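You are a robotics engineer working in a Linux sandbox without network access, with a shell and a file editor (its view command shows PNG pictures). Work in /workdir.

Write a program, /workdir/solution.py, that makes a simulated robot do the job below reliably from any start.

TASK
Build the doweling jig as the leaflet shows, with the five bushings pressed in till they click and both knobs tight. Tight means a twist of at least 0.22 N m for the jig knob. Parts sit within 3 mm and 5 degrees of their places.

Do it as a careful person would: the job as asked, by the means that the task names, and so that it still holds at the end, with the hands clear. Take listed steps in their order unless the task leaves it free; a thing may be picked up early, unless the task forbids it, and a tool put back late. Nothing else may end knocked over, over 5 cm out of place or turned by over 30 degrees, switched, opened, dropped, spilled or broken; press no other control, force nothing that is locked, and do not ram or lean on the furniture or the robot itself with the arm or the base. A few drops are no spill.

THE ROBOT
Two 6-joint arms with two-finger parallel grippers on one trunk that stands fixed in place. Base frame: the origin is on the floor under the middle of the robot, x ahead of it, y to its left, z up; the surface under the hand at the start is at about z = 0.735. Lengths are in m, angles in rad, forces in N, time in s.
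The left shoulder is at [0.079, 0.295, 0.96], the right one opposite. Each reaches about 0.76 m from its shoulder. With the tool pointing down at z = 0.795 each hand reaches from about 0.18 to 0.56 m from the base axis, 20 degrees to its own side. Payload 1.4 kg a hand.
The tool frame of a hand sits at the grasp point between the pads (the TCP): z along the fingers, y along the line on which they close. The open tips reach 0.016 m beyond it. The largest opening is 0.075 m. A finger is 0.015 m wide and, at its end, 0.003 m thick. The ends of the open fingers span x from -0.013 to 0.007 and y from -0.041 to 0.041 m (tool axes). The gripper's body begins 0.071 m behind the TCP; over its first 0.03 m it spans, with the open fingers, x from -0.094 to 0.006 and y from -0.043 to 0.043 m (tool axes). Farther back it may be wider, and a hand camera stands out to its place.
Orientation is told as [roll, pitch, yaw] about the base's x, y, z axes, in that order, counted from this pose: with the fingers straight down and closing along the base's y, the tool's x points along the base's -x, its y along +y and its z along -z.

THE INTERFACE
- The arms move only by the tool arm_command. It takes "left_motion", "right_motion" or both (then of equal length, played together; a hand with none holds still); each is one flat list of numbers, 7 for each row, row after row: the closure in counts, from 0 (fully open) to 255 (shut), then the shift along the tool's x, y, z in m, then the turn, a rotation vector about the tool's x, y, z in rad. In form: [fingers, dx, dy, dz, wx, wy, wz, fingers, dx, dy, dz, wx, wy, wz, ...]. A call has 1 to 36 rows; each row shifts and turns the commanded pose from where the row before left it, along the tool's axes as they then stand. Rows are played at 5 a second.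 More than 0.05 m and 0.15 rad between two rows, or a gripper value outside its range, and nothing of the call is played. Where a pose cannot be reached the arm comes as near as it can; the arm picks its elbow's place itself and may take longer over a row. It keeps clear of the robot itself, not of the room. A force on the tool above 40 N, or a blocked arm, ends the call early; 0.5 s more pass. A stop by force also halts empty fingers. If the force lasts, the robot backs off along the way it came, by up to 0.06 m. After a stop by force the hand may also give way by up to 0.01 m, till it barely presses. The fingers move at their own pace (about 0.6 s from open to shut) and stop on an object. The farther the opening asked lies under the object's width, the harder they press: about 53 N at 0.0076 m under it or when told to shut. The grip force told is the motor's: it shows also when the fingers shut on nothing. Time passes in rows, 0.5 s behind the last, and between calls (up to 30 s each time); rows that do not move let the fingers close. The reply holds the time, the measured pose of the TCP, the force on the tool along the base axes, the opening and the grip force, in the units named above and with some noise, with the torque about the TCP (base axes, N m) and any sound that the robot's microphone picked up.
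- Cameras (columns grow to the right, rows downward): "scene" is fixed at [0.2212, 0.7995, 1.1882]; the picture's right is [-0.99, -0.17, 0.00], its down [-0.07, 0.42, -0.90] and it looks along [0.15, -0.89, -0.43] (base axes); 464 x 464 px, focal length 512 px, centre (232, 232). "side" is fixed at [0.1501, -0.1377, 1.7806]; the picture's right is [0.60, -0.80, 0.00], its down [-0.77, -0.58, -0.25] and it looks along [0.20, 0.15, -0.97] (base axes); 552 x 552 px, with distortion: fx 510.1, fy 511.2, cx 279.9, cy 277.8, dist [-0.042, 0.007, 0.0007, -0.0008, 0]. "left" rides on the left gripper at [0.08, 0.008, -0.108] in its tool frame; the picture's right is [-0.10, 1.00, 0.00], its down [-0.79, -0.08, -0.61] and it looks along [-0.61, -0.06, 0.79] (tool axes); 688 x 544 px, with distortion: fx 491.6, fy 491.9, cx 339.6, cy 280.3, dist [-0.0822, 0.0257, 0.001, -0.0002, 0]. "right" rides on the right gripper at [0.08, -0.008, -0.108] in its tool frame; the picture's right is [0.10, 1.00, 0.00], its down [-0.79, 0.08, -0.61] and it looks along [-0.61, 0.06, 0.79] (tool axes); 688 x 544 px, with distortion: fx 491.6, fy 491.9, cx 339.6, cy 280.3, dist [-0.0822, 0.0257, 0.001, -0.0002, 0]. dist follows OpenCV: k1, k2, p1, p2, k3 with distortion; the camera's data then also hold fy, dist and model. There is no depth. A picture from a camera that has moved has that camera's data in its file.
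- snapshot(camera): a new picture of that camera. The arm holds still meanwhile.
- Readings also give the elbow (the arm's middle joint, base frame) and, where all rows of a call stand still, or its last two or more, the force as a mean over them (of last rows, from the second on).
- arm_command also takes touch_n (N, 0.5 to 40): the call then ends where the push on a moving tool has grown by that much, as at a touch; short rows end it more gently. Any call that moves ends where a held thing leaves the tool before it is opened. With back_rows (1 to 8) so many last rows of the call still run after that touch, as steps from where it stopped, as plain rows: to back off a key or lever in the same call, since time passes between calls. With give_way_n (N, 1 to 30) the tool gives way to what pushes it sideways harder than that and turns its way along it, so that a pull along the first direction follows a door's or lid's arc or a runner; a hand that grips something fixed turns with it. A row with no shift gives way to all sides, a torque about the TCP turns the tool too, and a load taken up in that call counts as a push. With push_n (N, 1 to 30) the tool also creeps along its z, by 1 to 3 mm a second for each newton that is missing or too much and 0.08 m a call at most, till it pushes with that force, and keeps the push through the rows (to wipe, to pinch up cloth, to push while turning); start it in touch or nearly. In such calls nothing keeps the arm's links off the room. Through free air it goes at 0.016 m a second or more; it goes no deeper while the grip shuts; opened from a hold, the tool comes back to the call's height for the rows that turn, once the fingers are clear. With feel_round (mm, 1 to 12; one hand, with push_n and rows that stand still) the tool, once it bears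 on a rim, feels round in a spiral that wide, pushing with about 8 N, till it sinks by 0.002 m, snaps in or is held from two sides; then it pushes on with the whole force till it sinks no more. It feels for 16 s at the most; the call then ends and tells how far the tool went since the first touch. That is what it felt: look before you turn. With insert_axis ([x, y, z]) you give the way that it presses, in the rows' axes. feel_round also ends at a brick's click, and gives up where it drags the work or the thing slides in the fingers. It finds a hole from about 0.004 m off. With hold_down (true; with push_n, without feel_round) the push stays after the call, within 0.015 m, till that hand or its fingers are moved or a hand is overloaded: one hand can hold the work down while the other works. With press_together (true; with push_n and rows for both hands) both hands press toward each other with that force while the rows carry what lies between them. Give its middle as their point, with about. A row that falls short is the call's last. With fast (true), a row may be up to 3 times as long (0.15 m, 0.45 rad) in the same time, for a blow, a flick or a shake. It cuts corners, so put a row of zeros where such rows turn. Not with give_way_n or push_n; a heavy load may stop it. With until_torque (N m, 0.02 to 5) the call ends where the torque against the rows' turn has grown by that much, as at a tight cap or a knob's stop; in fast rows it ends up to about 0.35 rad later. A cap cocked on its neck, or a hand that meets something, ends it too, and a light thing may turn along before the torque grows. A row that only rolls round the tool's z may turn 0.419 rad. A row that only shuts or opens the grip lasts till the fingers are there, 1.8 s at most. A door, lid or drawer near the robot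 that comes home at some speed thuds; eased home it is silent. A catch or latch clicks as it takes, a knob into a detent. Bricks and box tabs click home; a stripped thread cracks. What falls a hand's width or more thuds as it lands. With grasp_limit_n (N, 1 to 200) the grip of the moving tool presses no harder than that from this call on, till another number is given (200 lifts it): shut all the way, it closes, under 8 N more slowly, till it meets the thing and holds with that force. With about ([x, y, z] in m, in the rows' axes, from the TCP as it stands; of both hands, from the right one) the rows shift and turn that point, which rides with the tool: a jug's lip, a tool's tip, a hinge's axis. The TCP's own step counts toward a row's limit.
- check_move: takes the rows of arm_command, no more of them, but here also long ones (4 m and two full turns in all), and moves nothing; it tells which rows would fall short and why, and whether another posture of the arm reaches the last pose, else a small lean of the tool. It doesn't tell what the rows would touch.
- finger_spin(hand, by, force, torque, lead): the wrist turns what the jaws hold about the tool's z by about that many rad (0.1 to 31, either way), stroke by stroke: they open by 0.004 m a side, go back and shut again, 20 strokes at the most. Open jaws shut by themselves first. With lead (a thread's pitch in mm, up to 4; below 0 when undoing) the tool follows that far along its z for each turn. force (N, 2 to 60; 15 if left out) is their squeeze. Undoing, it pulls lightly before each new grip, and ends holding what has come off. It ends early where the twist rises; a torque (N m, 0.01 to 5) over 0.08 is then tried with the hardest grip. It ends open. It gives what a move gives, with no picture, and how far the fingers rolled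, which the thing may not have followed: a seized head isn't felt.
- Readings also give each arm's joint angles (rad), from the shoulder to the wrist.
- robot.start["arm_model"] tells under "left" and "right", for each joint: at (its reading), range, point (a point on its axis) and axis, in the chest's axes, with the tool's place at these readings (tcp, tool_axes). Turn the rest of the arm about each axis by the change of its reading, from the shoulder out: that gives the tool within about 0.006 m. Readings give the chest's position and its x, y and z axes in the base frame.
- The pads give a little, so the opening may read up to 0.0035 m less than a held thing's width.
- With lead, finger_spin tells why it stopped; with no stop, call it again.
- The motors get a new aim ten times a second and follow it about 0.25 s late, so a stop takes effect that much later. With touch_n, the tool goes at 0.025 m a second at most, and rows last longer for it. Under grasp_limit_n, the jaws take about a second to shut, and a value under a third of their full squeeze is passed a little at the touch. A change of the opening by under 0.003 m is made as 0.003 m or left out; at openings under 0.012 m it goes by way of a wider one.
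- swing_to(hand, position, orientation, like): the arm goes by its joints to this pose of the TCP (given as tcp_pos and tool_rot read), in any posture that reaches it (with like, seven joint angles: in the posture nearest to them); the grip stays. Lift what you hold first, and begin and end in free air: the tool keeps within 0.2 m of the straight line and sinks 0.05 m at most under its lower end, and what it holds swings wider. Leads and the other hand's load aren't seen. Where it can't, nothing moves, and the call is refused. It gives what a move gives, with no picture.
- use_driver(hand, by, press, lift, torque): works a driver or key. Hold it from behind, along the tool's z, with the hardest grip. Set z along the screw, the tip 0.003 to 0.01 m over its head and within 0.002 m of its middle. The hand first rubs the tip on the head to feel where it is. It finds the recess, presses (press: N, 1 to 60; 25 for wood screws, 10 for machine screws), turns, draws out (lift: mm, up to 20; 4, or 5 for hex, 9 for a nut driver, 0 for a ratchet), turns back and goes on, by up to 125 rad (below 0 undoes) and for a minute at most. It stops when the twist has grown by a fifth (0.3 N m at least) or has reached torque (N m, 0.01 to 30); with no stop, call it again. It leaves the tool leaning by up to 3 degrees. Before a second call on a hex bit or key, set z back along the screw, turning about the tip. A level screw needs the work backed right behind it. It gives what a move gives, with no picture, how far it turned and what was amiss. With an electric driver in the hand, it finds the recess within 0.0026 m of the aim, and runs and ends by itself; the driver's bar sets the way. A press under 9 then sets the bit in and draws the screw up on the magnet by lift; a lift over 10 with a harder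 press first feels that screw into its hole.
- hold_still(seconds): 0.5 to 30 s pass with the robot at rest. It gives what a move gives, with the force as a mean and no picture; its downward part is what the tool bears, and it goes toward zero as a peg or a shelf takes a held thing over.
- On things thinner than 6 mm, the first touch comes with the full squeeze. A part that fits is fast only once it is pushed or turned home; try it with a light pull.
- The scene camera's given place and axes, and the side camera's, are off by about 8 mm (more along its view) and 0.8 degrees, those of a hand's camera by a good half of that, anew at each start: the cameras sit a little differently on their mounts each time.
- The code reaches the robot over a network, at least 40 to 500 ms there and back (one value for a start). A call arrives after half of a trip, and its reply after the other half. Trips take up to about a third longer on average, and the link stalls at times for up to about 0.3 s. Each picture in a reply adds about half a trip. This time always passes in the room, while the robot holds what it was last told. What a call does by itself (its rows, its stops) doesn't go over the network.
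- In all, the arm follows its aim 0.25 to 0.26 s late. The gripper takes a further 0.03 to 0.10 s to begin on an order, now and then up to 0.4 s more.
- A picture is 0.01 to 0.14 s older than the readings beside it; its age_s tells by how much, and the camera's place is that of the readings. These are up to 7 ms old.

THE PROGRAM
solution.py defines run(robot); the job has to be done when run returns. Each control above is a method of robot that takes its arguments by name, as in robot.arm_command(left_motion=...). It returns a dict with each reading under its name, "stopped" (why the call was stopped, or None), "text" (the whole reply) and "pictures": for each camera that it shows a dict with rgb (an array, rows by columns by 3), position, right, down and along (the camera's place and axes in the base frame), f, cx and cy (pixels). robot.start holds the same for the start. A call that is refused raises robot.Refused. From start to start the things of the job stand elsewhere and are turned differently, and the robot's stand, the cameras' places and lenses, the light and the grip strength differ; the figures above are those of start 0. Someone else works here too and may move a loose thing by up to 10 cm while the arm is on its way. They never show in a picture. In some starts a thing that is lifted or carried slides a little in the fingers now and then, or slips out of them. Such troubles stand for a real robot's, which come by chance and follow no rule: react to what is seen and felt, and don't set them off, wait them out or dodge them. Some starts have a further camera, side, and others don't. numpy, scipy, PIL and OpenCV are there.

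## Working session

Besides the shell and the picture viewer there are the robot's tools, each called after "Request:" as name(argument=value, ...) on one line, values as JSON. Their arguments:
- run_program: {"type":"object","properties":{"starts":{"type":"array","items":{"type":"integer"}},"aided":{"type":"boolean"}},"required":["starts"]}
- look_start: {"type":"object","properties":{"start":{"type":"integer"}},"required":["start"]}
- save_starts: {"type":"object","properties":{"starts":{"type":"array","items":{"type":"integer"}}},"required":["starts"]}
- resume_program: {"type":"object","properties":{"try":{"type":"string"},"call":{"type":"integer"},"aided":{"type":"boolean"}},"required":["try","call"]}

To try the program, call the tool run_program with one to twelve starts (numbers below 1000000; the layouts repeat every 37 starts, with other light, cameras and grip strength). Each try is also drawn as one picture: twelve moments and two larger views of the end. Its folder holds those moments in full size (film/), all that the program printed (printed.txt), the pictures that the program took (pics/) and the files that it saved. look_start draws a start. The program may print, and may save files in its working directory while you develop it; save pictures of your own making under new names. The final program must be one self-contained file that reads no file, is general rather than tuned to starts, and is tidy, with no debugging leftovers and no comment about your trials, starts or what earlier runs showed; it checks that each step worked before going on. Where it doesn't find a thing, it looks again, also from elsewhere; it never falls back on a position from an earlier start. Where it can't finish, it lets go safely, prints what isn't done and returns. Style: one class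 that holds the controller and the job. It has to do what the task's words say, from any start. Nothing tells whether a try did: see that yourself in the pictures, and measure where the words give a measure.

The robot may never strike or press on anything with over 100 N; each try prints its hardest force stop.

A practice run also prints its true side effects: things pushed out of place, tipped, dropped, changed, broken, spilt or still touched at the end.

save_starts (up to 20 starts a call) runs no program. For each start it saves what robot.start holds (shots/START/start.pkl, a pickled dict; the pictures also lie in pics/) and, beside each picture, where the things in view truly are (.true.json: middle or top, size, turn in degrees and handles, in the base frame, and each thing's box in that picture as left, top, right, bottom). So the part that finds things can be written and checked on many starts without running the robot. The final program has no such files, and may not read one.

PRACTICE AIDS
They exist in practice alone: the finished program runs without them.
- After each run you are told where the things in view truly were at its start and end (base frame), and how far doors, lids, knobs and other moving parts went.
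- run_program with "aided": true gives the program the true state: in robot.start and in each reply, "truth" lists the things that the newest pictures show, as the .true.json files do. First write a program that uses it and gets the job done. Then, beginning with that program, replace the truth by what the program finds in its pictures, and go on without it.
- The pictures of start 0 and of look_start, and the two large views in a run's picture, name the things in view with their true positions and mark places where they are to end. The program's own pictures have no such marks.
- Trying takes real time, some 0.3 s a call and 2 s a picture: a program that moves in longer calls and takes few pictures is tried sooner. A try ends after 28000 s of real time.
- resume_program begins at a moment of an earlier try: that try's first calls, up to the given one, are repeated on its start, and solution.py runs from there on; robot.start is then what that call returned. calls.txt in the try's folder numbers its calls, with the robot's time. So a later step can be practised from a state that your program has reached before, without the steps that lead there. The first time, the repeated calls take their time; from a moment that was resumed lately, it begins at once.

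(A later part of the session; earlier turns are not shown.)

```bash
cd /workdir; ls dev; wc -l dev/*.py; cat mk.sh; cat tmp/ed.py; cat dev/a_geom.py
```

```text
a_geom.py
b_shapes.py
base.py
c_parts.py
d_image.py
e1.py
e2.py
e3.py
e_class.py
f_find.py
g_move.py
h_plan.py
i_act.py
j_job.py
lab.py
shapefit.py
vis0.py
x_bias.py
x_full.py
x_hyst.py
x_probe.py
x_servo.py
x_survey.py
x_topple.py
x_try.py
z_dev.py
   169 dev/a_geom.py
   124 dev/b_shapes.py
    72 dev/base.py
   257 dev/c_parts.py
   168 dev/d_image.py
    15 dev/e1.py
    30 dev/e2.py
    31 dev/e3.py
   284 dev/e_class.py
   218 dev/f_find.py
   163 dev/g_move.py
   144 dev/h_plan.py
   413 dev/i_act.py
   108 dev/j_job.py
    73 dev/lab.py
    40 dev/shapefit.py
   102 dev/vis0.py
     5 dev/x_bias.py
     6 dev/x_full.py
    12 dev/x_hyst.py
    16 dev/x_probe.py
    26 dev/x_servo.py
    14 dev/x_survey.py
    32 dev/x_topple.py
    53 dev/x_try.py
   131 dev/z_dev.py
  2706 total
#!/bin/bash
# mk.sh [x_name]: core + dev helpers + experiment
cd /workdir; cat dev/[a-m]_*.py dev/z_dev.py dev/$1.py > solution.py; python3 -m py_compile solution.py
def sub(f,a,b,n=1):
    p='/workdir/dev/'+f; s=open(p).read()
    assert s.count(a)>=1 and (n==0 or s.count(a)==n),(f,s.count(a),a[:70])
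    open(p,'w').write(s.replace(a,b))
def between(f,a,b,new):
    p='/workdir/dev/'+f; s=open(p).read(); assert s.count(a)==1,(f,s.count(a),a); i=s.index(a); j=s.index(b,i+1) if b else len(s)
    open(p,'w').write(s[:i]+new+s[j:])
from contextlib import suppress
from copy import deepcopy
from itertools import product
from types import SimpleNamespace as Record

import cv2
import numpy as np
from scipy.spatial.transform import Rotation

MM = 1e-3
DEG = np.pi / 180
UP = np.array([0.0, 0.0, 1.0])
TABLE = 0.735
HANDS = ("left", "right")
SIDE = {"left": 1.0, "right": -1.0}

# ---------------------------------------------------------------- poses (4 x 4)


def rot_x(a):
    c, s = np.cos(a), np.sin(a)
    return np.array([[1, 0, 0], [0, c, -s], [0, s, c]])


def rot_y(a):
    c, s = np.cos(a), np.sin(a)
    return np.array([[c, 0, s], [0, 1, 0], [-s, 0, c]])


def rot_z(a):
    c, s = np.cos(a), np.sin(a)
    return np.array([[c, -s, 0], [s, c, 0], [0, 0, 1]])


def rot(vector):
    return cv2.Rodrigues(np.asarray(vector, float))[0]


def rot_vector(matrix):
    return Rotation.from_matrix(matrix).as_rotvec()


def pose(position=(0, 0, 0), axes=np.eye(3)):
    out = np.eye(4)
    out[:3, :3], out[:3, 3] = axes, position
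    return out


def inverse(frame):
    return pose(-frame[:3, :3].T @ frame[:3, 3], frame[:3, :3].T)


def place(frame, points):
    return np.asarray(points) @ frame[:3, :3].T + frame[:3, 3]


def local(frame, points):
    return (np.asarray(points) - frame[:3, 3]) @ frame[:3, :3]


def shifted(frame, offset):
    return pose(offset) @ frame


def twisted(frame, twist):
    """The frame shifted by twist[:3] and turned about its own origin by twist[3:]."""
    return pose(frame[:3, 3] + twist[:3], rot(twist[3:]) @ frame[:3, :3])


def turned(frame, centre, angle):
    """The frame turned about the vertical through a point."""
    return pose(centre, rot_z(angle)) @ shifted(frame, -np.asarray(centre))


def twist_between(a, b):
    return np.r_[b[:3, 3] - a[:3, 3], rot_vector(b[:3, :3] @ a[:3, :3].T)]


def heading(vector):
    return np.arctan2(vector[1], vector[0])


def wrap(angle, period=2 * np.pi):
    return (angle + period / 2) % period - period / 2


def norm(vector):
    return float(np.linalg.norm(vector))


# ---------------------------------------------------------------- the arms

DOWN = np.diag([-1.0, 1.0, -1.0])
LINKS = np.array([[20, 0, 0], [0, 0, 264], [245, 0, 60], [0, 0, -74], [0, 0, 0], [-44, 0, -166.3]]) * MM
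JOINT_LOW = np.array([-2.5, -1.535, -1.535, -3.106, -1.535, -2.059])
JOINT_HIGH = np.array([2.5, 2.059, 1.483, -0.035, 1.535, 2.059])
STIFFNESS = np.array([80, 80, 80, 10, 10, 10])
FOREARM, ELBOW_BEND = np.hypot(0.245, 0.06), np.arctan2(0.245, 0.06)


def shoulder(hand):
    return np.array([0.06, 0.3 * SIDE[hand], 0.96])


def chain(hand, joints, trunk=np.eye(4)):
    """The tool's pose, and a point on and the direction of each joint's axis."""
    at, axes, points, directions = place(trunk, shoulder(hand)), trunk[:3, :3], [], []
    for turn, axis, angle, link in zip((rot_z, rot_y, rot_y, rot_y, rot_x, rot_z), (2, 1, 1, 1, 0, 2), joints, LINKS):
        axes = axes @ turn(angle)
        points.append(at)
        directions.append(axes[:, axis])
        at = at + axes @ link
    return pose(at, axes @ DOWN), np.array(points), np.array(directions)


def solve_joints(hand, tools):
    """Elbow-up joint angles for one or many tool poses; past its reach the arm is stretched out."""
    axes = tools[..., :3, :3] @ DOWN
    x, y, z = np.moveaxis(tools[..., :3, 3] - axes @ LINKS[5] - shoulder(hand), -1, 0)
    swing = np.arctan2(y, x)
    cos, sin = np.cos(swing)[..., None], np.sin(swing)[..., None]
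    ahead, aside = cos * axes[..., 0, :] + sin * axes[..., 1, :], cos * axes[..., 1, :] - sin * axes[..., 0, :]
    pitch = np.arctan2(ahead[..., 2], axes[..., 2, 2])
    out, up, upper = np.hypot(x, y) - LINKS[0, 0] - LINKS[3, 2] * np.sin(pitch), z - LINKS[3, 2] * np.cos(pitch), LINKS[1, 2]
    bend = np.arccos(np.clip((out**2 + up**2 - upper**2 - FOREARM**2) / (2 * upper * FOREARM), -1, 1))
    lift = np.arctan2(out, up) - np.arctan2(FOREARM * np.sin(bend), upper + FOREARM * np.cos(bend))
    elbow = bend - ELBOW_BEND
    return np.stack([swing, lift, elbow, pitch - lift - elbow, np.arcsin(np.clip(-aside[..., 2], -1, 1)),
                     np.arctan2(aside[..., 0], aside[..., 1])], -1)


def joint_margin(joints):
    """How far (rad) each posture is from a joint's end or a stretched elbow."""
    return np.minimum(np.minimum(joints - JOINT_LOW, JOINT_HIGH - joints).min(-1), 0.4 * (joints[..., 2] + ELBOW_BEND).clip(0)**2)


def within_range(hand, tool):
    return chain(hand, np.clip(solve_joints(hand, tool), JOINT_LOW + 0.05, JOINT_HIGH - 0.05))[0]


# An arm's calibration: 6 joint zero errors, the camera's shift and turn on its mount, 5 gains for the sag
# of the joints under the arm's weight, the play that the 6 joints have taken up, and the trunk's shift and lean.
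MOUNT, PLAY, TRUNK = slice(6, 12), slice(17, 23), slice(23, 29)
JOINT_PLAY = np.array([0.15, 0.08, 0.1, 0.2, 0.2, 0.25]) * DEG
CALIBRATION_MEAN = np.r_[np.zeros(12), np.array([0.04, 0.2, 0.25, 0.25, 0.3]) * DEG, np.zeros(12)]
CALIBRATION_SPREAD = np.r_[np.full(6, 2.2 * DEG), np.full(3, 5.5 * MM), np.full(3, 0.45 * DEG),
                           np.array([0.03, 0.1, 0.1, 0.2, 0.2]) * DEG, JOINT_PLAY,
                           np.full(3, 0.8 * MM), np.full(3, 0.15 * DEG)]
SHARED_SPREAD = np.r_[np.zeros(TRUNK.start + 2), 3 * MM, 1.2 * DEG, 1.2 * DEG, 0]
CHEST = pose((0, 0, 0.96))


def error_basis(hand, joints):
    """The matrix that turns a calibration into the joints' errors in this posture."""
    tool, points, directions = chain(hand, joints)
    weights = ((points[1] + points[2]) / 2, 11.8), ((points[2] + points[3]) / 2, 9.8), (points[3], 4.4), \
        (points[4], 3.9), (place(tool, (-0.044, 0, -0.11)), 6.9)
    load = [sum(w * ((at[0] - points[j, 0]) * directions[j, 1] - (at[1] - points[j, 1]) * directions[j, 0])
                for at, w in weights[j - 1:]) for j in (1, 3, 4)]
    basis = np.eye(6, TRUNK.stop) + np.eye(6, TRUNK.stop, PLAY.start)
    basis[[1, 3, 4, 3, 4], 12 + np.arange(5)] = load[0], np.tanh(load[1] / 0.1), np.tanh(load[2] / 0.1), *load[1:]
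    return basis


def screws(at, axes):
    """Shifts along and turns about these axes through a point, as motions (v, w) of the base frame."""
    return np.block([[axes, np.cross(at, axes.T).T], [np.zeros((3, 3)), axes]])
```

```bash
cd /workdir; cat dev/g_move.py; cat dev/e_class.py
```

```text
    # ------------------------------------------------------------ moving

    def call(self, control, **arguments):
        try:
            self.reading = getattr(self.robot, control)(**arguments)
        except self.robot.Refused as refusal:
            raise Mishap(f"a move was refused ({refusal})") from refusal
        self.heard += "".join(line for line in self.reading["text"].splitlines() if line.startswith("heard"))
        return self.reading["stopped"]

    def as_read(self, hand, tool):
        """What the tool reads when it truly has this pose."""
        return chain(hand, self.joints_for(hand, tool))[0]

    def loaded(self, hand, tool, point, force):
        """The joints to command so that the soft arm, held at this pose, pushes on a point with this force."""
        joints = self.joints_for(hand, tool)
        _, points, directions = self.true_chain(hand, joints)
        return joints + np.cross(directions, point - points) @ force / STIFFNESS

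    def rows(self, hand, aims, step=0.045, straight=True, fast=False):
        """Rows that lead the hand's command through these poses, straight or by its joints."""
        here, rows = self.command[hand], []
        for aim in aims:
            start, whole, joints = here, twist_between(here, aim), solve_joints(hand, np.array([here, aim]))
            longest = np.array([step, 0.148]) * (2.2 if fast else 1)
            count = int(max(np.linalg.norm(whole.reshape(2, 3), axis=1) / longest)) + 1
            while True:
                way = [start] + [twisted(start, whole * share) if straight else chain(hand, (1 - share, share) @ joints)[0]
                                 for share in np.arange(1, count) / count] + [aim]
                steps = np.array([twist_between(np.eye(4), inverse(a) @ b) for a, b in zip(way, way[1:])])
                if (np.linalg.norm(steps.reshape(-1, 2, 3), axis=2) < longest * (1.08, 1)).all():
                    break
                count, straight = count + 1, straight or count > 80
            here, rows = aim, rows + steps.tolist()
        return rows

    def play(self, rows, rest=1, **options):
        """Plays rows ({hand: rows}) and a few still ones behind them. Returns why it stopped early, or None."""
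        count = max(map(len, rows.values())) + rest
        for first in range(0, count, 36):
            batch = {hand: np.array((own + [[0.0] * 6] * count)[:count][first:first + 36]) for hand, own in rows.items()}
            motions = {hand + "_motion": np.insert(own, 0, self.closure[hand], 1).ravel().tolist() for hand, own in batch.items()}
            stopped = self.call("arm_command", **motions, **options)
            for hand, own in batch.items():
                for row in own:
                    self.command[hand] = self.command[hand] @ pose(row[:3], rot(row[3:]))
                if stopped or "out of reach" in self.reading["text"]:
                    self.command[hand] = self.read_tool(hand)
            if stopped and self.carried and "left the tool" in stopped:
                raise Lost(self.carried.part, f"the {self.carried.part.kind} slipped out")
            if stopped:
                return stopped

    def steer(self, hand, aims, step=0.015, rest=1):
        """Moves the command on by as much as the tool has to go to pass through these true poses."""
        here = self.read_tool(hand)
        aims = [twisted(here, self.lead(hand) + twist_between(here, self.as_read(hand, aim))) for aim in aims]
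        return self.play({hand: self.rows(hand, aims, step)}, rest)

    def lead(self, hand):
        """How far the command is shifted and turned beyond the tool; the soft arm pushes in proportion."""
        return twist_between(self.read_tool(hand), self.command[hand])

    def relax(self, hand):
        """Takes the command back to where the tool is."""
        self.play({hand: self.rows(hand, [self.read_tool(hand)], 0.02)})
        if norm(self.lead(hand)[:3]) > 0.02:
            self.command[hand] = self.read_tool(hand)

    def look(self, hand):
        view = self.make_view(hand, self.robot.snapshot(camera=hand)["pictures"][hand])
        self.renew_play(hand, view.joints)
        self.mask_gripper(view)
        view.unexplained = self.unexplained(view)
        return view

    def set_jaws(self, hand, width):
        self.closure[hand] = float(np.clip(255 * (1 - width / OPEN), 0, 255))

    def work_jaws(self, hand, width):
        self.set_jaws(hand, width)
        self.play({hand: []}, rest=2)
        return self.reading[hand + "_gripper_width"]

    def lifted(self, hand, tool, points, height):
        """A pose in reach, about above this one, at which all the hand's points are so high over the bench."""
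        raised = shifted(tool, UP * max(TABLE + height - place(tool, points)[:, 2].min(), 0))
        inward = (shoulder(hand) - tool[:3, 3]) * (1, 1, 0)
        tries = np.array([shifted(raised, inward / norm(inward) * pull) for pull in (0, 0.02, 0.05, 0.08, -0.03, 0.12, -0.07, 0.16)])
        return tries[np.argmax(np.minimum(self.margin(hand, tries), 0.08))]

    def travel(self, hand, goal):
        """Takes the hand and what it holds through free air to this pose."""
        held = self.held_by(hand)
        points, slack = gripper_points(max(self.reading[hand + "_gripper_width"], OPEN * (1 - self.closure[hand] / 255)))
        for part in held:
            body = points_on(part.shape)
            points, slack = np.vstack([points, place(part.frame, body)]), np.r_[slack, np.full(len(body), 2 * MM)]
        start, best = self.tool(hand), None
        for height in 0, 0.08, 0.14, 0.18, 0.23:
            stops = [self.lifted(hand, end, points, height) for end in (start, goal) if height] + [goal]
            postures = [self.joints(hand)] + [self.joints_for(hand, stop) for stop in stops]
            way = np.array([self.true_chain(hand, joints)[0] for a, b in zip(postures, postures[1:])
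                            for joints in np.linspace(a, b, 2 + int(abs(b - a).max() / 0.04))])
            swept = points @ way[:, :3, :3].swapaxes(1, 2) + way[:, None, :3, 3]
            room = self.room(swept, slack, held)
            needed = np.min([room[end] + np.linalg.norm((swept - swept[end]) * (0.7, 0.7, 0.1), axis=2).min(1) for end in (0, -1)], 0)
            spare = min((room - np.minimum(needed, 0.028)).min() + 3 * MM, 0)
            if best is None or spare > best[0]:
                best = spare, stops
            if spare == 0:
                break
        stops = [stop for stop, last in zip(best[1], [start] + best[1]) if stop is goal or norm(twist_between(last, stop)) > 5 * MM]
        aims = np.repeat([self.as_read(hand, stop) for stop in stops], 2, 0)
        stopped = self.play({hand: self.rows(hand, aims, 0.03 if held else 0.045, straight=False)}, rest=0)
        if stopped or norm(self.lead(hand)[:3]) > 0.025:
            self.relax(hand)
            raise Mishap(f"the {hand} arm was stopped on its way")

    def settle(self, hand, aim, across, along, points=((0, 0, 0.01),), step=0.015):
        """Works the soft arm up to this pose, till these points of the tool's frame are near enough across and along
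        the vertical. Each try allows a little more. Returns whether it got there."""
        for allowed in np.linspace(1, 3, 9):
            miss = place(self.tool(hand), points) - place(aim, points)
            if norm(self.lead(hand)[:3]) > 0.014:
                self.relax(hand)
                raise Mishap(f"something is in the way of the {hand} hand")
            if np.hypot(miss[:, 0], miss[:, 1]).max() < allowed * across and abs(miss[:, 2]).max() < allowed * along:
                return True
            self.steer(hand, [aim], step)
        return False

    def park(self, hand):
        """Takes the hand out of the way."""
        parked = pose((0.24, 0.42 * SIDE[hand], 0.99), rot_z(0.5 * SIDE[hand]) @ DOWN)
        if norm(self.tool(hand)[:3, 3] - parked[:3, 3]) > 0.04:
            self.travel(hand, parked)

    def go_to(self, hand, goal):
        self.park(HANDS[hand == "left"])
        self.travel(hand, goal)

    def look_at(self, spot, distance):
        """Points a hand at the spot from about this far and takes a view, if any pose allows it."""
        tools = np.concatenate([facing(spot, ALL_ROUND, range(-45, 31, 15)) @ pose((0, 0, -away)) for away in (distance, distance + 0.04)])
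        options = []
        for hand in HANDS:
            eyes = (tools @ self.mount[hand])[:, :3, 3]
            steep = (eyes - spot)[:, 2] / np.linalg.norm(eyes - spot, axis=1)
            way = abs(solve_joints(hand, tools) - self.joints(hand)).max(1)
            costs = self.rate(hand, tools, OPEN, None, 0.02) + 4 * (1 - steep) + 0.15 * way + 8 * np.linalg.norm(eyes - spot, axis=1)
            options += [(costs[index], hand, index, eyes[index]) for index in np.flatnonzero(np.isfinite(costs))]
        around = spot + 0.012 * np.array([[1, 0, 0.5], [-1, 0, 0.5], [0, 1, 0.5], [0, -1, 0.5]])
        options = [(cost + self.hidden(around, eye, None).sum(), hand, index) for cost, hand, index, eye in sorted(options)[:60]]
        if not options:
            return []
        _, hand, index = min(options)
        self.set_jaws(hand, OPEN)
        self.go_to(hand, tools[index])
        self.play({hand: []}, rest=1)
        return [self.look(hand)]
def new_part(kind, frame=None, parent=None):
    """A thing on the bench. Its frame counts from its parent: the base frame (None), a hand or the bed."""
    return Record(identity=object(), kind=kind, shape=SHAPES.get(kind), frame=frame, parent=parent, slot=None)


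def on_bench(shift, turn):
    """The spread of a pose that is free only along the bench."""
    return np.array([shift, shift, 0.4 * MM, 0.1 * DEG, 0.1 * DEG, turn])


class Mishap(Exception):
    """A step that did not work."""


class Lost(Mishap):
    """A part is no longer where it was believed to be."""

    def __init__(self, part, message):
        super().__init__(message)
        self.part = part


class JigBuilder:
    """The controller and the job."""

    def __init__(self, robot):
        self.robot, self.reading = robot, robot.start
        self.random = np.random.default_rng(0)
        self.parts, self.closure = [], dict.fromkeys(HANDS, 0)
        self.command = {hand: self.read_tool(hand) for hand in HANDS}
        self.calibration = {hand: CALIBRATION_MEAN.copy() for hand in HANDS}
        self.slots = dict(zip(HANDS, np.arange(2 * TRUNK.stop).reshape(2, -1)))
        self.doubt = np.diag(np.tile(CALIBRATION_SPREAD**2, 2)) + np.tile(np.diag(SHARED_SPREAD**2), (2, 2))
        self.play_taken_at = {hand: self.joints(hand) for hand in HANDS}
        self.bed, self.tied = self.add(new_part("bed", pose((0, 0, TABLE))), on_bench(0.1, 0.5)), set()
        self.seats, self.shunned, self.heard = seats(), [], ""
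        self.surveys, self.span, self.bench_area, self.carried = 0, (-0.3, 0.1), None, None
        self.mount = {}
        for hand in HANDS:
            picture = robot.start["pictures"][hand]
            axes = Rotation.from_matrix(np.c_[picture["right"], picture["down"], picture["along"]]).as_matrix()
            self.mount[hand] = inverse(self.read_tool(hand)) @ pose(picture["position"], axes)

    # ------------------------------------------------------------ what is believed

    def read_tool(self, hand):
        roll, pitch, yaw = self.reading[hand + "_tool_rot"]
        return pose(self.reading[hand + "_tcp_pos"], rot_z(yaw) @ rot_y(pitch) @ rot_x(roll) @ DOWN)

    def joints(self, hand):
        return solve_joints(hand, self.read_tool(hand))

    def trunk(self, hand):
        return twisted(CHEST, self.calibration[hand][TRUNK]) @ inverse(CHEST)

    def true_chain(self, hand, joints):
        return chain(hand, joints + error_basis(hand, joints) @ self.calibration[hand], self.trunk(hand))

    def joints_for(self, hand, tool):
        """The joint readings at which the tool truly has this pose."""
        joints = solve_joints(hand, inverse(self.trunk(hand)) @ tool)
        return joints - error_basis(hand, joints) @ self.calibration[hand]

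    def tool(self, hand):
        """Where the tool truly is, as far as it is known."""
        return self.true_chain(hand, self.joints(hand))[0]

    def camera_on(self, hand):
        return twisted(self.mount[hand], self.calibration[hand][MOUNT])

    def camera(self, view):
        return self.true_chain(view.hand, view.joints)[0] @ self.camera_on(view.hand)

    def origin(self, part, view=None):
        """The frame that the part's own counts from."""
        if part.parent is None:
            return np.eye(4)
        if part.parent is self.bed:
            return self.bed.frame
        return self.true_chain(view.hand, view.joints)[0] if view and view.hand == part.parent else self.tool(part.parent)

    def where(self, part, view=None):
        return self.origin(part, view) @ part.frame

    def add(self, part, spread):
        part.slot = len(self.doubt) + np.arange(6)
        self.doubt = np.pad(self.doubt, (0, 6))
        self.parts.append(part)
        self.forget(part, spread)
        return part

    def loose(self, kind):
        """The known parts of this kind that have no seat yet."""
        return [part for part in self.parts if part.kind == kind and all(seat.part is not part for seat in self.seats)]

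    def lacking(self, kind):
        """How many parts of this kind are still to be found."""
        return max(sum(seat.kind == kind for seat in self.seats), 1) - sum(part.kind == kind for part in self.parts)

    def forget(self, part, spread):
        """Starts the part's pose anew, with this spread of its shifts and turns."""
        self.doubt[part.slot] = self.doubt[:, part.slot] = 0
        self.loosen(part, spread)

    def loosen(self, part, spread):
        self.doubt[part.slot, part.slot] += np.square(spread)

    def renew_play(self, hand, joints):
        """The farther the joints have gone, the less their last play says about the present one."""
        kept = 0.8 * np.exp(-abs(joints - self.play_taken_at[hand]).max() / 0.15)
        slot = self.slots[hand][PLAY]
        self.play_taken_at[hand] = joints
        self.calibration[hand][PLAY] *= kept
        self.doubt[slot] *= kept
        self.doubt[:, slot] *= kept
        self.doubt[slot, slot] += (1 - kept**2) * JOINT_PLAY**2

    def influence(self, view, part):
        """How the part moves (v, w) before the camera with each unknown."""
        hand, slot = view.hand, self.slots[view.hand]
        tool, points, directions = self.true_chain(hand, view.joints)
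        out = np.zeros((6, len(self.doubt)))
        if part.parent != hand:
            out[:, slot] = -np.c_[np.cross(points, directions), directions].T @ error_basis(hand, view.joints)
            out[:, slot[TRUNK]] = -screws(CHEST[:3, 3], np.eye(3))
        out[:, slot[MOUNT]] = -screws(place(tool, self.camera_on(hand)[:3, 3]), tool[:3, :3])
        if part.slot is not None:
            out[:, part.slot] = screws(self.where(part, view)[:3, 3], self.origin(part, view)[:3, :3])
        if part.parent is self.bed:
            out[:, self.bed.slot] = screws(self.bed.frame[:3, 3], np.eye(3))
        return out

    def belief(self):
        return dict(self.calibration), [part.frame for part in self.parts]

    def believe(self, belief, change):
        for hand in HANDS:
            self.calibration[hand] = belief[0][hand] + change[self.slots[hand]]
        for part, frame in zip(self.parts, belief[1]):
            part.frame = twisted(frame, change[part.slot])

    def memory(self):
        return deepcopy((self.belief(), self.doubt, self.play_taken_at))

    def recall(self, memory):
        belief, self.doubt, self.play_taken_at = deepcopy(memory)
        self.believe(belief, np.zeros(len(self.doubt)))

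    # ------------------------------------------------------------ seeing

    def make_view(self, hand, picture):
        view = develop(picture)
        view.hand, view.joints, view.width = hand, self.joints(hand), self.reading[hand + "_gripper_width"]
        return view

    def mask_gripper(self, view, fingers=True):
        camera = self.camera_on(view.hand)
        view.free[:], view.fields = 0, {}
        view.free[6:-6, 6:-6] = 1
        body = np.array([[x, y, z] for x, z in ((8, -52), (8, -95), (-70, -66)) for y in (-90, 90)]) * MM
        for corners in [body] + [finger_corners(view.width, side) for side in (-1, 1) if fingers]:
            paint_out(view.free, project(view, camera, corners), 9)

    def visible_edges(self, view, part):
        """The part's edge points and tangents that nothing known hides, in its own frame, and their share of all."""
        if part.kind == "fingers":
            return *finger_edges(view.width), 1.0
        camera, frame = self.camera(view), self.where(part, view)
        eye = camera[:3, 3]
        step = max(norm(eye - frame[:3, 3]), 0.15) / (70 if RADIUS[part.kind] > 0.05 else 180)
        points, tangents = edges_from(part.shape, local(frame, eye), step)
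        spots = place(frame, points)
        shown = in_view(view, project(view, camera, spots))
        shown[shown] = ~self.hidden(spots[shown], eye, view, part)
        return points[shown], tangents[shown], shown.mean()

    def hidden(self, spots, eye, view, but=None):
        """Which of the spots lie behind the robot's plinth or a known thing."""
        behind = crossed(PLINTH, spots, eye, 3 * MM)
        if len(spots):
            middle = spots.mean(0)
            sight, size = eye - middle, np.linalg.norm(spots - middle, axis=1).max()
            for other in self.parts:
                there = self.where(other, view)
                away = there[:3, 3] - middle
                away -= sight * np.clip(away @ sight / (sight @ sight), 0, 1)
                if other is not but and away @ away < (size + RADIUS[other.kind])**2:
                    behind |= crossed(other.shape, local(there, spots), local(there, eye))
        return behind

    def sight(self, view, part, needed=0.4):
        """Fits the part to the picture's edges and, if enough of them are there, takes in what that tells
        of the part and of the arm. Returns the share of its edges that were found."""
        before, change = self.belief(), np.zeros(len(self.doubt))
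        *edges, _ = self.visible_edges(view, part)
        if len(edges[0]) < 15:
            return 0.0
        camera, influence = self.camera(view), self.influence(view, part)
        spots, pixels, normals = trace(view, camera, self.where(part, view), *edges)
        motion = pixel_motion(view, camera, spots)
        whiten = np.linalg.cholesky(np.einsum("nik,nil->kl", motion, motion) / len(spots) + 1e-6 * np.eye(6)).T
        sizes, shapes = np.linalg.eigh(whiten @ influence @ self.doubt @ influence.T @ whiten.T)
        if sizes[-1] > 1:
            shapes, sizes = shapes[:, sizes > 0.1], np.sqrt(sizes[sizes > 0.1])
            amounts = best_shift(view, pixels, normals, motion @ np.linalg.solve(whiten, shapes * sizes), self.random)
            change = self.doubt @ influence.T @ whiten.T @ shapes @ (amounts / sizes)
        for reach in 4, 3, 3, 2, 2:
            self.believe(before, change)
            if reach != 2:
                *edges, _ = self.visible_edges(view, part)
            if len(edges[0]) < 15:
                share = 0.0
                break
            camera, influence = self.camera(view), self.influence(view, part)
            spots, pixels, normals = trace(view, camera, self.where(part, view), *edges)
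            offset, weight = find_edges(view, pixels, normals, reach)
            swell = np.tanh(((pixels - pixels.mean(0)) * normals).sum(1) / 3)
            left = offset - swell * np.clip((weight * swell) @ offset / (weight @ swell**2 + 1), -SWELL, SWELL)
            share = float((weight * np.exp(-0.5 * (left / 1.2)**2)).mean())
            weight = weight / (1 + (3 * left / reach)**2) * 4 * min(1, 40 / len(offset))
            slope = np.einsum("ni,nik->nk", normals, pixel_motion(view, camera, spots))
            weighed = slope.T * weight - np.outer(slope.T @ (weight * swell), weight * swell) / (weight @ swell**2 + (0.4 * SWELL)**-2)
            firmness, lever = weighed @ slope, self.doubt @ influence.T
            gain = lever @ np.linalg.inv(np.eye(6) + firmness @ influence @ lever)
            change = gain @ (weighed @ offset + firmness @ influence @ change)
        self.believe(before, change * (share >= needed))
        if share >= needed:
            self.doubt -= gain @ firmness @ lever.T
            self.doubt = (self.doubt + self.doubt.T) / 2
        return share

    def nudge(self, view, part, frame):
        """Takes in that the view shows the part roughly at this frame."""
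        now, lever = self.where(part, view), self.doubt @ self.influence(view, part).T
        basis = screws(now[:3, 3], np.eye(3))
        rough = basis @ np.diag(np.repeat([6 * MM, 3 * DEG], 3)**2) @ basis.T
        gain = lever @ np.linalg.inv(self.influence(view, part) @ lever + rough)
        self.believe(self.belief(), gain @ basis @ twist_between(now, frame))
        self.doubt = self.doubt - gain @ lever.T

    def fit_camera(self, views):
        """Finds how a hand's camera sits by the open fingers, which alone stay sharp in the mean of its views."""
        hand, before, fits = views[0].hand, self.memory(), []
        mean = Record(**{**vars(views[0]), "tones": np.mean([view.tones for view in views], 0), "free": views[0].free.copy()})
        for nearer in np.arange(-24, 25, 8) * MM:
            self.recall(before)
            self.calibration[hand][MOUNT][:3] = nearer * self.mount[hand][:3, 2]
            self.mask_gripper(mean, fingers=False)
            fits.append((self.sight(mean, new_part("fingers", np.eye(4), hand)) - abs(nearer), self.memory()))
        self.recall(max(fits, key=lambda fit: fit[0])[1])
        for view in views:
            self.mask_gripper(view)

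    def marked(self, view, part, frame):
        """How strongly the view shows a block's marks where this frame has them; not a number if it cannot show them."""
        marks, camera = np.multiply(MARKS[part.kind], MM), self.camera(view)
        lines = place(frame, marks[:, None] + np.linspace((-7 * MM, 0, 0), (7 * MM, 0, 0), 29))
        pixels, sights = project(view, camera, lines), local(frame, camera[:3, 3]) - marks
        shown = in_view(view, pixels.reshape(-1, 2)) & ~self.hidden(lines.reshape(-1, 3), camera[:3, 3], view, part)
        shown = shown.reshape(len(marks), -1).all(1) & (np.where(marks[:, 2], 1, -1) * sights[:, 2] > 2 * (sights**2).sum(1))
        light = np.log(sample(view.tones, pixels)[shown, :, 0] + 10)
        return np.median(np.minimum(light[:, :4].mean(1), light[:, -4:].mean(1)) - light.min(1)) if shown.any() else np.nan

    def turn_over(self, view, part):
        """Takes a block to be the other way up if its marks say so. Returns whether they did."""
        if part.kind not in MARKS:
            return False
        over = part.frame @ pose(part.shape[0].high[2] * UP, rot_x(np.pi))
        if self.marked(view, part, part.frame) < PLAIN or self.marked(view, part, over) > MARKED:
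            part.frame = over
        return part.frame is over

    def fit_lengthwise(self, view, part):
        """Shifts a long part along itself to where its ends and holes fit best. Returns whether they are borne out."""
        points, tangents, _ = self.visible_edges(view, part)
        across = abs(tangents[:, 0]) < 0.7
        if across.sum() < 5 or part.parent is None and part.frame[2, 0] > 0.9:
            return True
        frame, camera, shifts = self.where(part, view), self.camera(view), np.arange(-14, 14.1, 0.5) * MM
        spots, _, normals = trace(view, camera, frame, points[across], tangents[across])
        scores = field_score(view, 1.5, project(view, camera, spots + shifts[:, None, None] * frame[:3, 0]), normals)
        best = np.argmax(scores * (1 - abs(shifts) / 0.035))
        part.frame = part.frame @ pose((shifts[best] * (scores[best] > 0.3), 0, 0))
        return scores[best] > 0.3
```

```bash
cd /workdir; cat dev/h_plan.py
```

```text
    # ------------------------------------------------------------ planning

    def room(self, points, slack, but=()):
        """The least room that each set of points has, beyond its slack, from the bench and the things on it.
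        To the left and right of all that is known lie the low things of other benches."""
        flat = points.reshape(-1, 3)
        inside = np.minimum(flat[:, 1] - self.span[0], self.span[1] - flat[:, 1]) + 0.06
        room = np.minimum(flat[:, 2] - TABLE, 0.05).clip(None, np.maximum(flat[:, 2] - TABLE - 0.045, inside))
        near = flat[:, 0] < 0.23
        room[near] = np.minimum(room[near], distance_to(PLINTH, flat[near]) + 4 * MM)
        for part in self.parts:
            if part not in but:
                frame = self.where(part)
                near = ((flat - frame[:3, 3])**2).sum(1) < (RADIUS[part.kind] + 0.035)**2
                if near.any():
                    room[near] = np.minimum(room[near], distance_to(part.shape, local(frame, flat[near])))
        return (room.reshape(points.shape[:-1]) - slack).min(-1)

    def postures(self, hand, tools):
        """Roughly the joint readings with the tool truly at these poses."""
        return solve_joints(hand, inverse(self.trunk(hand)) @ tools) - self.calibration[hand][:6]

    def margin(self, hand, tools):
        return joint_margin(self.postures(hand, tools))

    def rate(self, hand, tools, width, part, rise, aslant=None):
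        """The cost of each pose for the hand, opened so wide: infinite where it is out of reach or something is in the
        way. The hand comes from rise above it or, to take a part, by one of its ways of retreat."""
        width = np.broadcast_to(width, tools.shape[:-2]).ravel()
        _, first, back = np.unique(np.c_[tools.reshape(-1, 16), width].round(4) + 0.0, axis=0, return_index=True, return_inverse=True)
        way = np.repeat(tools.reshape(-1, 4, 4)[first, None], 3, 1)
        away = UP if aslant is None else retreat(way[:, :1], aslant)
        way[..., :3, 3] += 4 * MM * UP + away * np.array([[0], [min(0.02, rise / 2)], [rise]])
        postures, lean = self.postures(hand, way), np.arccos(-way[:, 0, 2, 2].clip(-1, 1))
        margin, bend = joint_margin(postures).min(1), postures[..., 2].min(1) + ELBOW_BEND
        cost, reached = np.full(len(way), np.inf), np.flatnonzero((margin > 0.035) & (lean < 66 * DEG))
        shut, slack = gripper_points(0)
        opening = gripper_points(1)[0] - shut
        for some in np.array_split(reached, len(reached) // 200 + 1):
            points = shut + opening * width[first[some], None, None, None]
            room = self.room(points @ way[some, :, :3, :3].swapaxes(-1, -2) + way[some, :, None, :3, 3], slack, [part]).min(1)
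            cost[some] = np.where(room > 0, np.maximum(1.5 - room / (2.5 * MM), 0), np.inf)
        steep = way[:, 0, 2, :3] @ self.mount[hand][:3, 3] / norm(self.mount[hand][:3, 3])
        cost += np.maximum(1.5 - 6 * margin, 0) + 0.04 / bend.clip(0.1)**4 + lean**2 + 5 * np.maximum(0.45 - steep, 0)
        for tool in (tool for who, tool in self.shunned if who == hand):
            cost += 2 * np.exp(-(((way[:, 0] - tool) * (3, 3, 3, 25))**2).sum((1, 2)))
        return cost[back.ravel()].reshape(tools.shape[:-2])

    def allows(self, move, tools):
        """Whether the hand can bring the held part to these poses."""
        points, slack = gripper_points(move.width + 2 * LET_GO)
        room = self.room(np.array([place(tool, points) for tool in tools]), slack, [move.part])
        return self.margin(move.hand, np.array(tools)).min() > 0.01 and room.min() > -7 * MM

    def taking_costs(self, hand, part, grip, frames, wanted=True):
        """For the part at each of these frames: the cost of taking it by each grip, from above and aslant."""
        usable = np.broadcast_to(wanted, grip.cost.shape)
        costs = np.full((2, len(frames), len(usable)), np.inf)
        for aslant in (0, 1)[:1 + (len(frames) == 1)]:
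            tools = frames[:, None] @ grip.take[usable]
            eyes = (tools @ self.mount[hand])[..., :3, 3] + 0.03 * retreat(tools, aslant)
            blind = self.hidden(eyes.reshape(-1, 3), frames[0, :3, 3], None, part).reshape(eyes.shape[:2])
            cost = self.rate(hand, tools, grip.opening[usable], part, HOVER, aslant)
            costs[aslant][:, usable] = cost + 0.3 * aslant + 3 * blind
        return costs + grip.cost

    def placing_costs(self, hand, part, grip, frames, rise, wanted):
        """The cost of setting the part down at each of these frames in each grip."""
        costs, wanted = np.full((len(frames), len(wanted)), np.inf), wanted & (grip.firm | (frames[0, 2, 2] < 0.5))
        costs[:, wanted] = self.rate(hand, frames[:, None] @ grip.hold[wanted], grip.width[wanted] + 2 * LET_GO, part, rise)
        if frames[0, 2, 2] > 0.9 and frames[0, 2, 3] > TABLE + 0.025:
            costs += (grip.hold[:, 0, 3] / 0.044)**2
            if part.kind == "knob":
                costs += np.isinf(np.roll(costs, 3, 0)) + 0.5 * np.isinf(np.roll(costs, 6, 0))
        return costs

    def cheapest(self, part, taking, frames, rise, onward=0.0):
        """The cheapest move of the part, in one grip, to one of the frames."""
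        grip, best = rest_of(part).grip, Record(cost=np.inf)
        for hand in HANDS:
            first = taking[hand].min(0)
            total = self.placing_costs(hand, part, grip, frames, rise, np.isfinite(first)) + first + np.reshape(onward, (-1, 1))
            if total.min() < best.cost:
                goal, index = np.unravel_index(total.argmin(), total.shape)
                best = Record(**{name: values[index] for name, values in vars(grip).items()}, part=part, hand=hand, goal=goal, stage=None)
                best.cost, best.aslant, best.roll = total.min(), taking[hand][:, index].argmin(), norm((best.take - best.hold)[2, :3])
        return best

    def free_spots(self, part):
        """Spots on the bench, well apart, that are handy and clear enough to set the part down."""
        spots = np.array([(x, y, TABLE + 0.008) for x in np.arange(0.26, 0.53, 0.015) for y in np.arange(-0.5, 0.33, 0.015)])
        spots = spots[[cv2.pointPolygonTest(self.bench_area, spot[:2], False) > 0 for spot in spots]]
        clear = np.min([distance_to(other.shape, local(self.where(other), spots)) for other in self.parts if other is not part], 0)
        rating, chosen = np.minimum(clear, 0.065) - 0.12 * np.hypot(spots[:, 0] - 0.36, 0.4 * (spots[:, 1] - part.frame[1, 3])), []
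        for index in np.argsort(-rating):
            if clear[index] > 0.026 and all(norm(spots[index] - spot) > 0.05 for spot in chosen):
                chosen.append(spots[index])
        return [spot * (1, 1, 0) for spot in chosen]

    def plan_push(self, part):
        """The best way to push the part to where it is easier to take: its cost, the hand, its first pose and its shift."""
        body, best = place(part.frame, points_on(part.shape)), (np.inf, None, None, None)
        middle = np.r_[(body.min(0) + body.max(0))[:2] / 2, TABLE + 4 * MM]
        body[:, 2] = body[:, 2].clip(TABLE + 4 * MM)
        ways = np.array([rot_z(turn * DEG)[:, 0] for turn in range(0, 360, 20)])
        tools, frames = poking(range(-60, 31, 15), (0, -20, 20, -38, 38, -48, 48, -56, 56)), np.array([shifted(part.frame, PUSH * way) for way in ways])
        onward = np.min([self.taking_costs(hand, part, rest_of(part).grip, frames).min((0, 2)) for hand in HANDS], 0)
        far = np.min([np.linalg.norm(frames[:, :2, 3] - shoulder(hand)[:2], axis=1) for hand in HANDS], 0).clip(0.55)
        for way, cost in zip(ways, np.minimum(onward, 12) + 80 * far + self.random.random(len(ways))):
            if self.room(np.array([body + share * PUSH * way for share in (0.5, 1)]), MM, [part]).min() > 0:
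                first, shift = shifted(tools, middle + (((body - middle) @ way).min() - 0.013) * way), (PUSH + 0.008) * way
                for hand in HANDS:
                    costs = cost + self.rate(hand, first, 0, None, 0.035) + self.rate(hand, shifted(first, shift), 0, part, 0.035)
                    best = min(best, (costs.min(), hand, first[costs.argmin()], shift), key=lambda push: push[0])
        return best

    def plan(self, parts, goals, rise):
        """The best next move to bring one of the parts to one of the goals: straight there, or first to a spot
        on the bench where either hand can take it in a better grip."""
        taking = [{hand: self.taking_costs(hand, part, rest_of(part).grip, part.frame[None])[:, 0] for hand in HANDS} for part in parts]
        best = min((self.cheapest(part, costs, goals, rise) for part, costs in zip(parts, taking)), key=lambda move: move.cost)
        ways = RESTS[parts[0].kind][:2] * int(best.cost >= DEAR)
        for way, (part, costs) in product(ways, zip(parts, taking)):
            downward = rest_of(part).grip.hold[:, :3, 2] @ way.frame[2, :3] < -0.4
            handy = best.cost < 2 * DEAR or part.kind in MARKS and any(rest_of(part) is other for other in ways)
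            if not (np.isfinite(list(costs.values())) & downward).any() or way is not ways[0] and handy:
                continue
            laying = np.where((part.kind in MARKS and way is not ways[0]) & (way.grip.hold[:, 2, 2] < -0.55), DEAR, np.inf)
            last = {hand: np.minimum(self.placing_costs(hand, part, way.grip, goals, rise, np.isfinite(way.grip.cost)).min(0), laying)
                    for hand in HANDS}
            for tried, spot in enumerate(self.free_spots(part)):
                if best.cost < DEAR - 1.5 + 0.25 * tried:
                    break
                frames, body = laid_out(way, spot), points_on(part.shape)
                frames = frames[self.room(np.array([place(frame, body) + 0.012 * UP for frame in frames]), 8 * MM, [part]) > 0]
                if len(frames):
                    onward = np.min([(self.taking_costs(hand, part, way.grip, frames, np.isfinite(last[hand]))[0] + last[hand]).min(1)
                                     for hand in HANDS], 0)
                    good = np.argsort(onward)[:8]
                    move = self.cheapest(part, costs, frames[good], HOVER, onward[good] + DETOUR)
                    if move.cost < best.cost:
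                        best, move.stage = move, frames[good[move.goal]]
        return best
```

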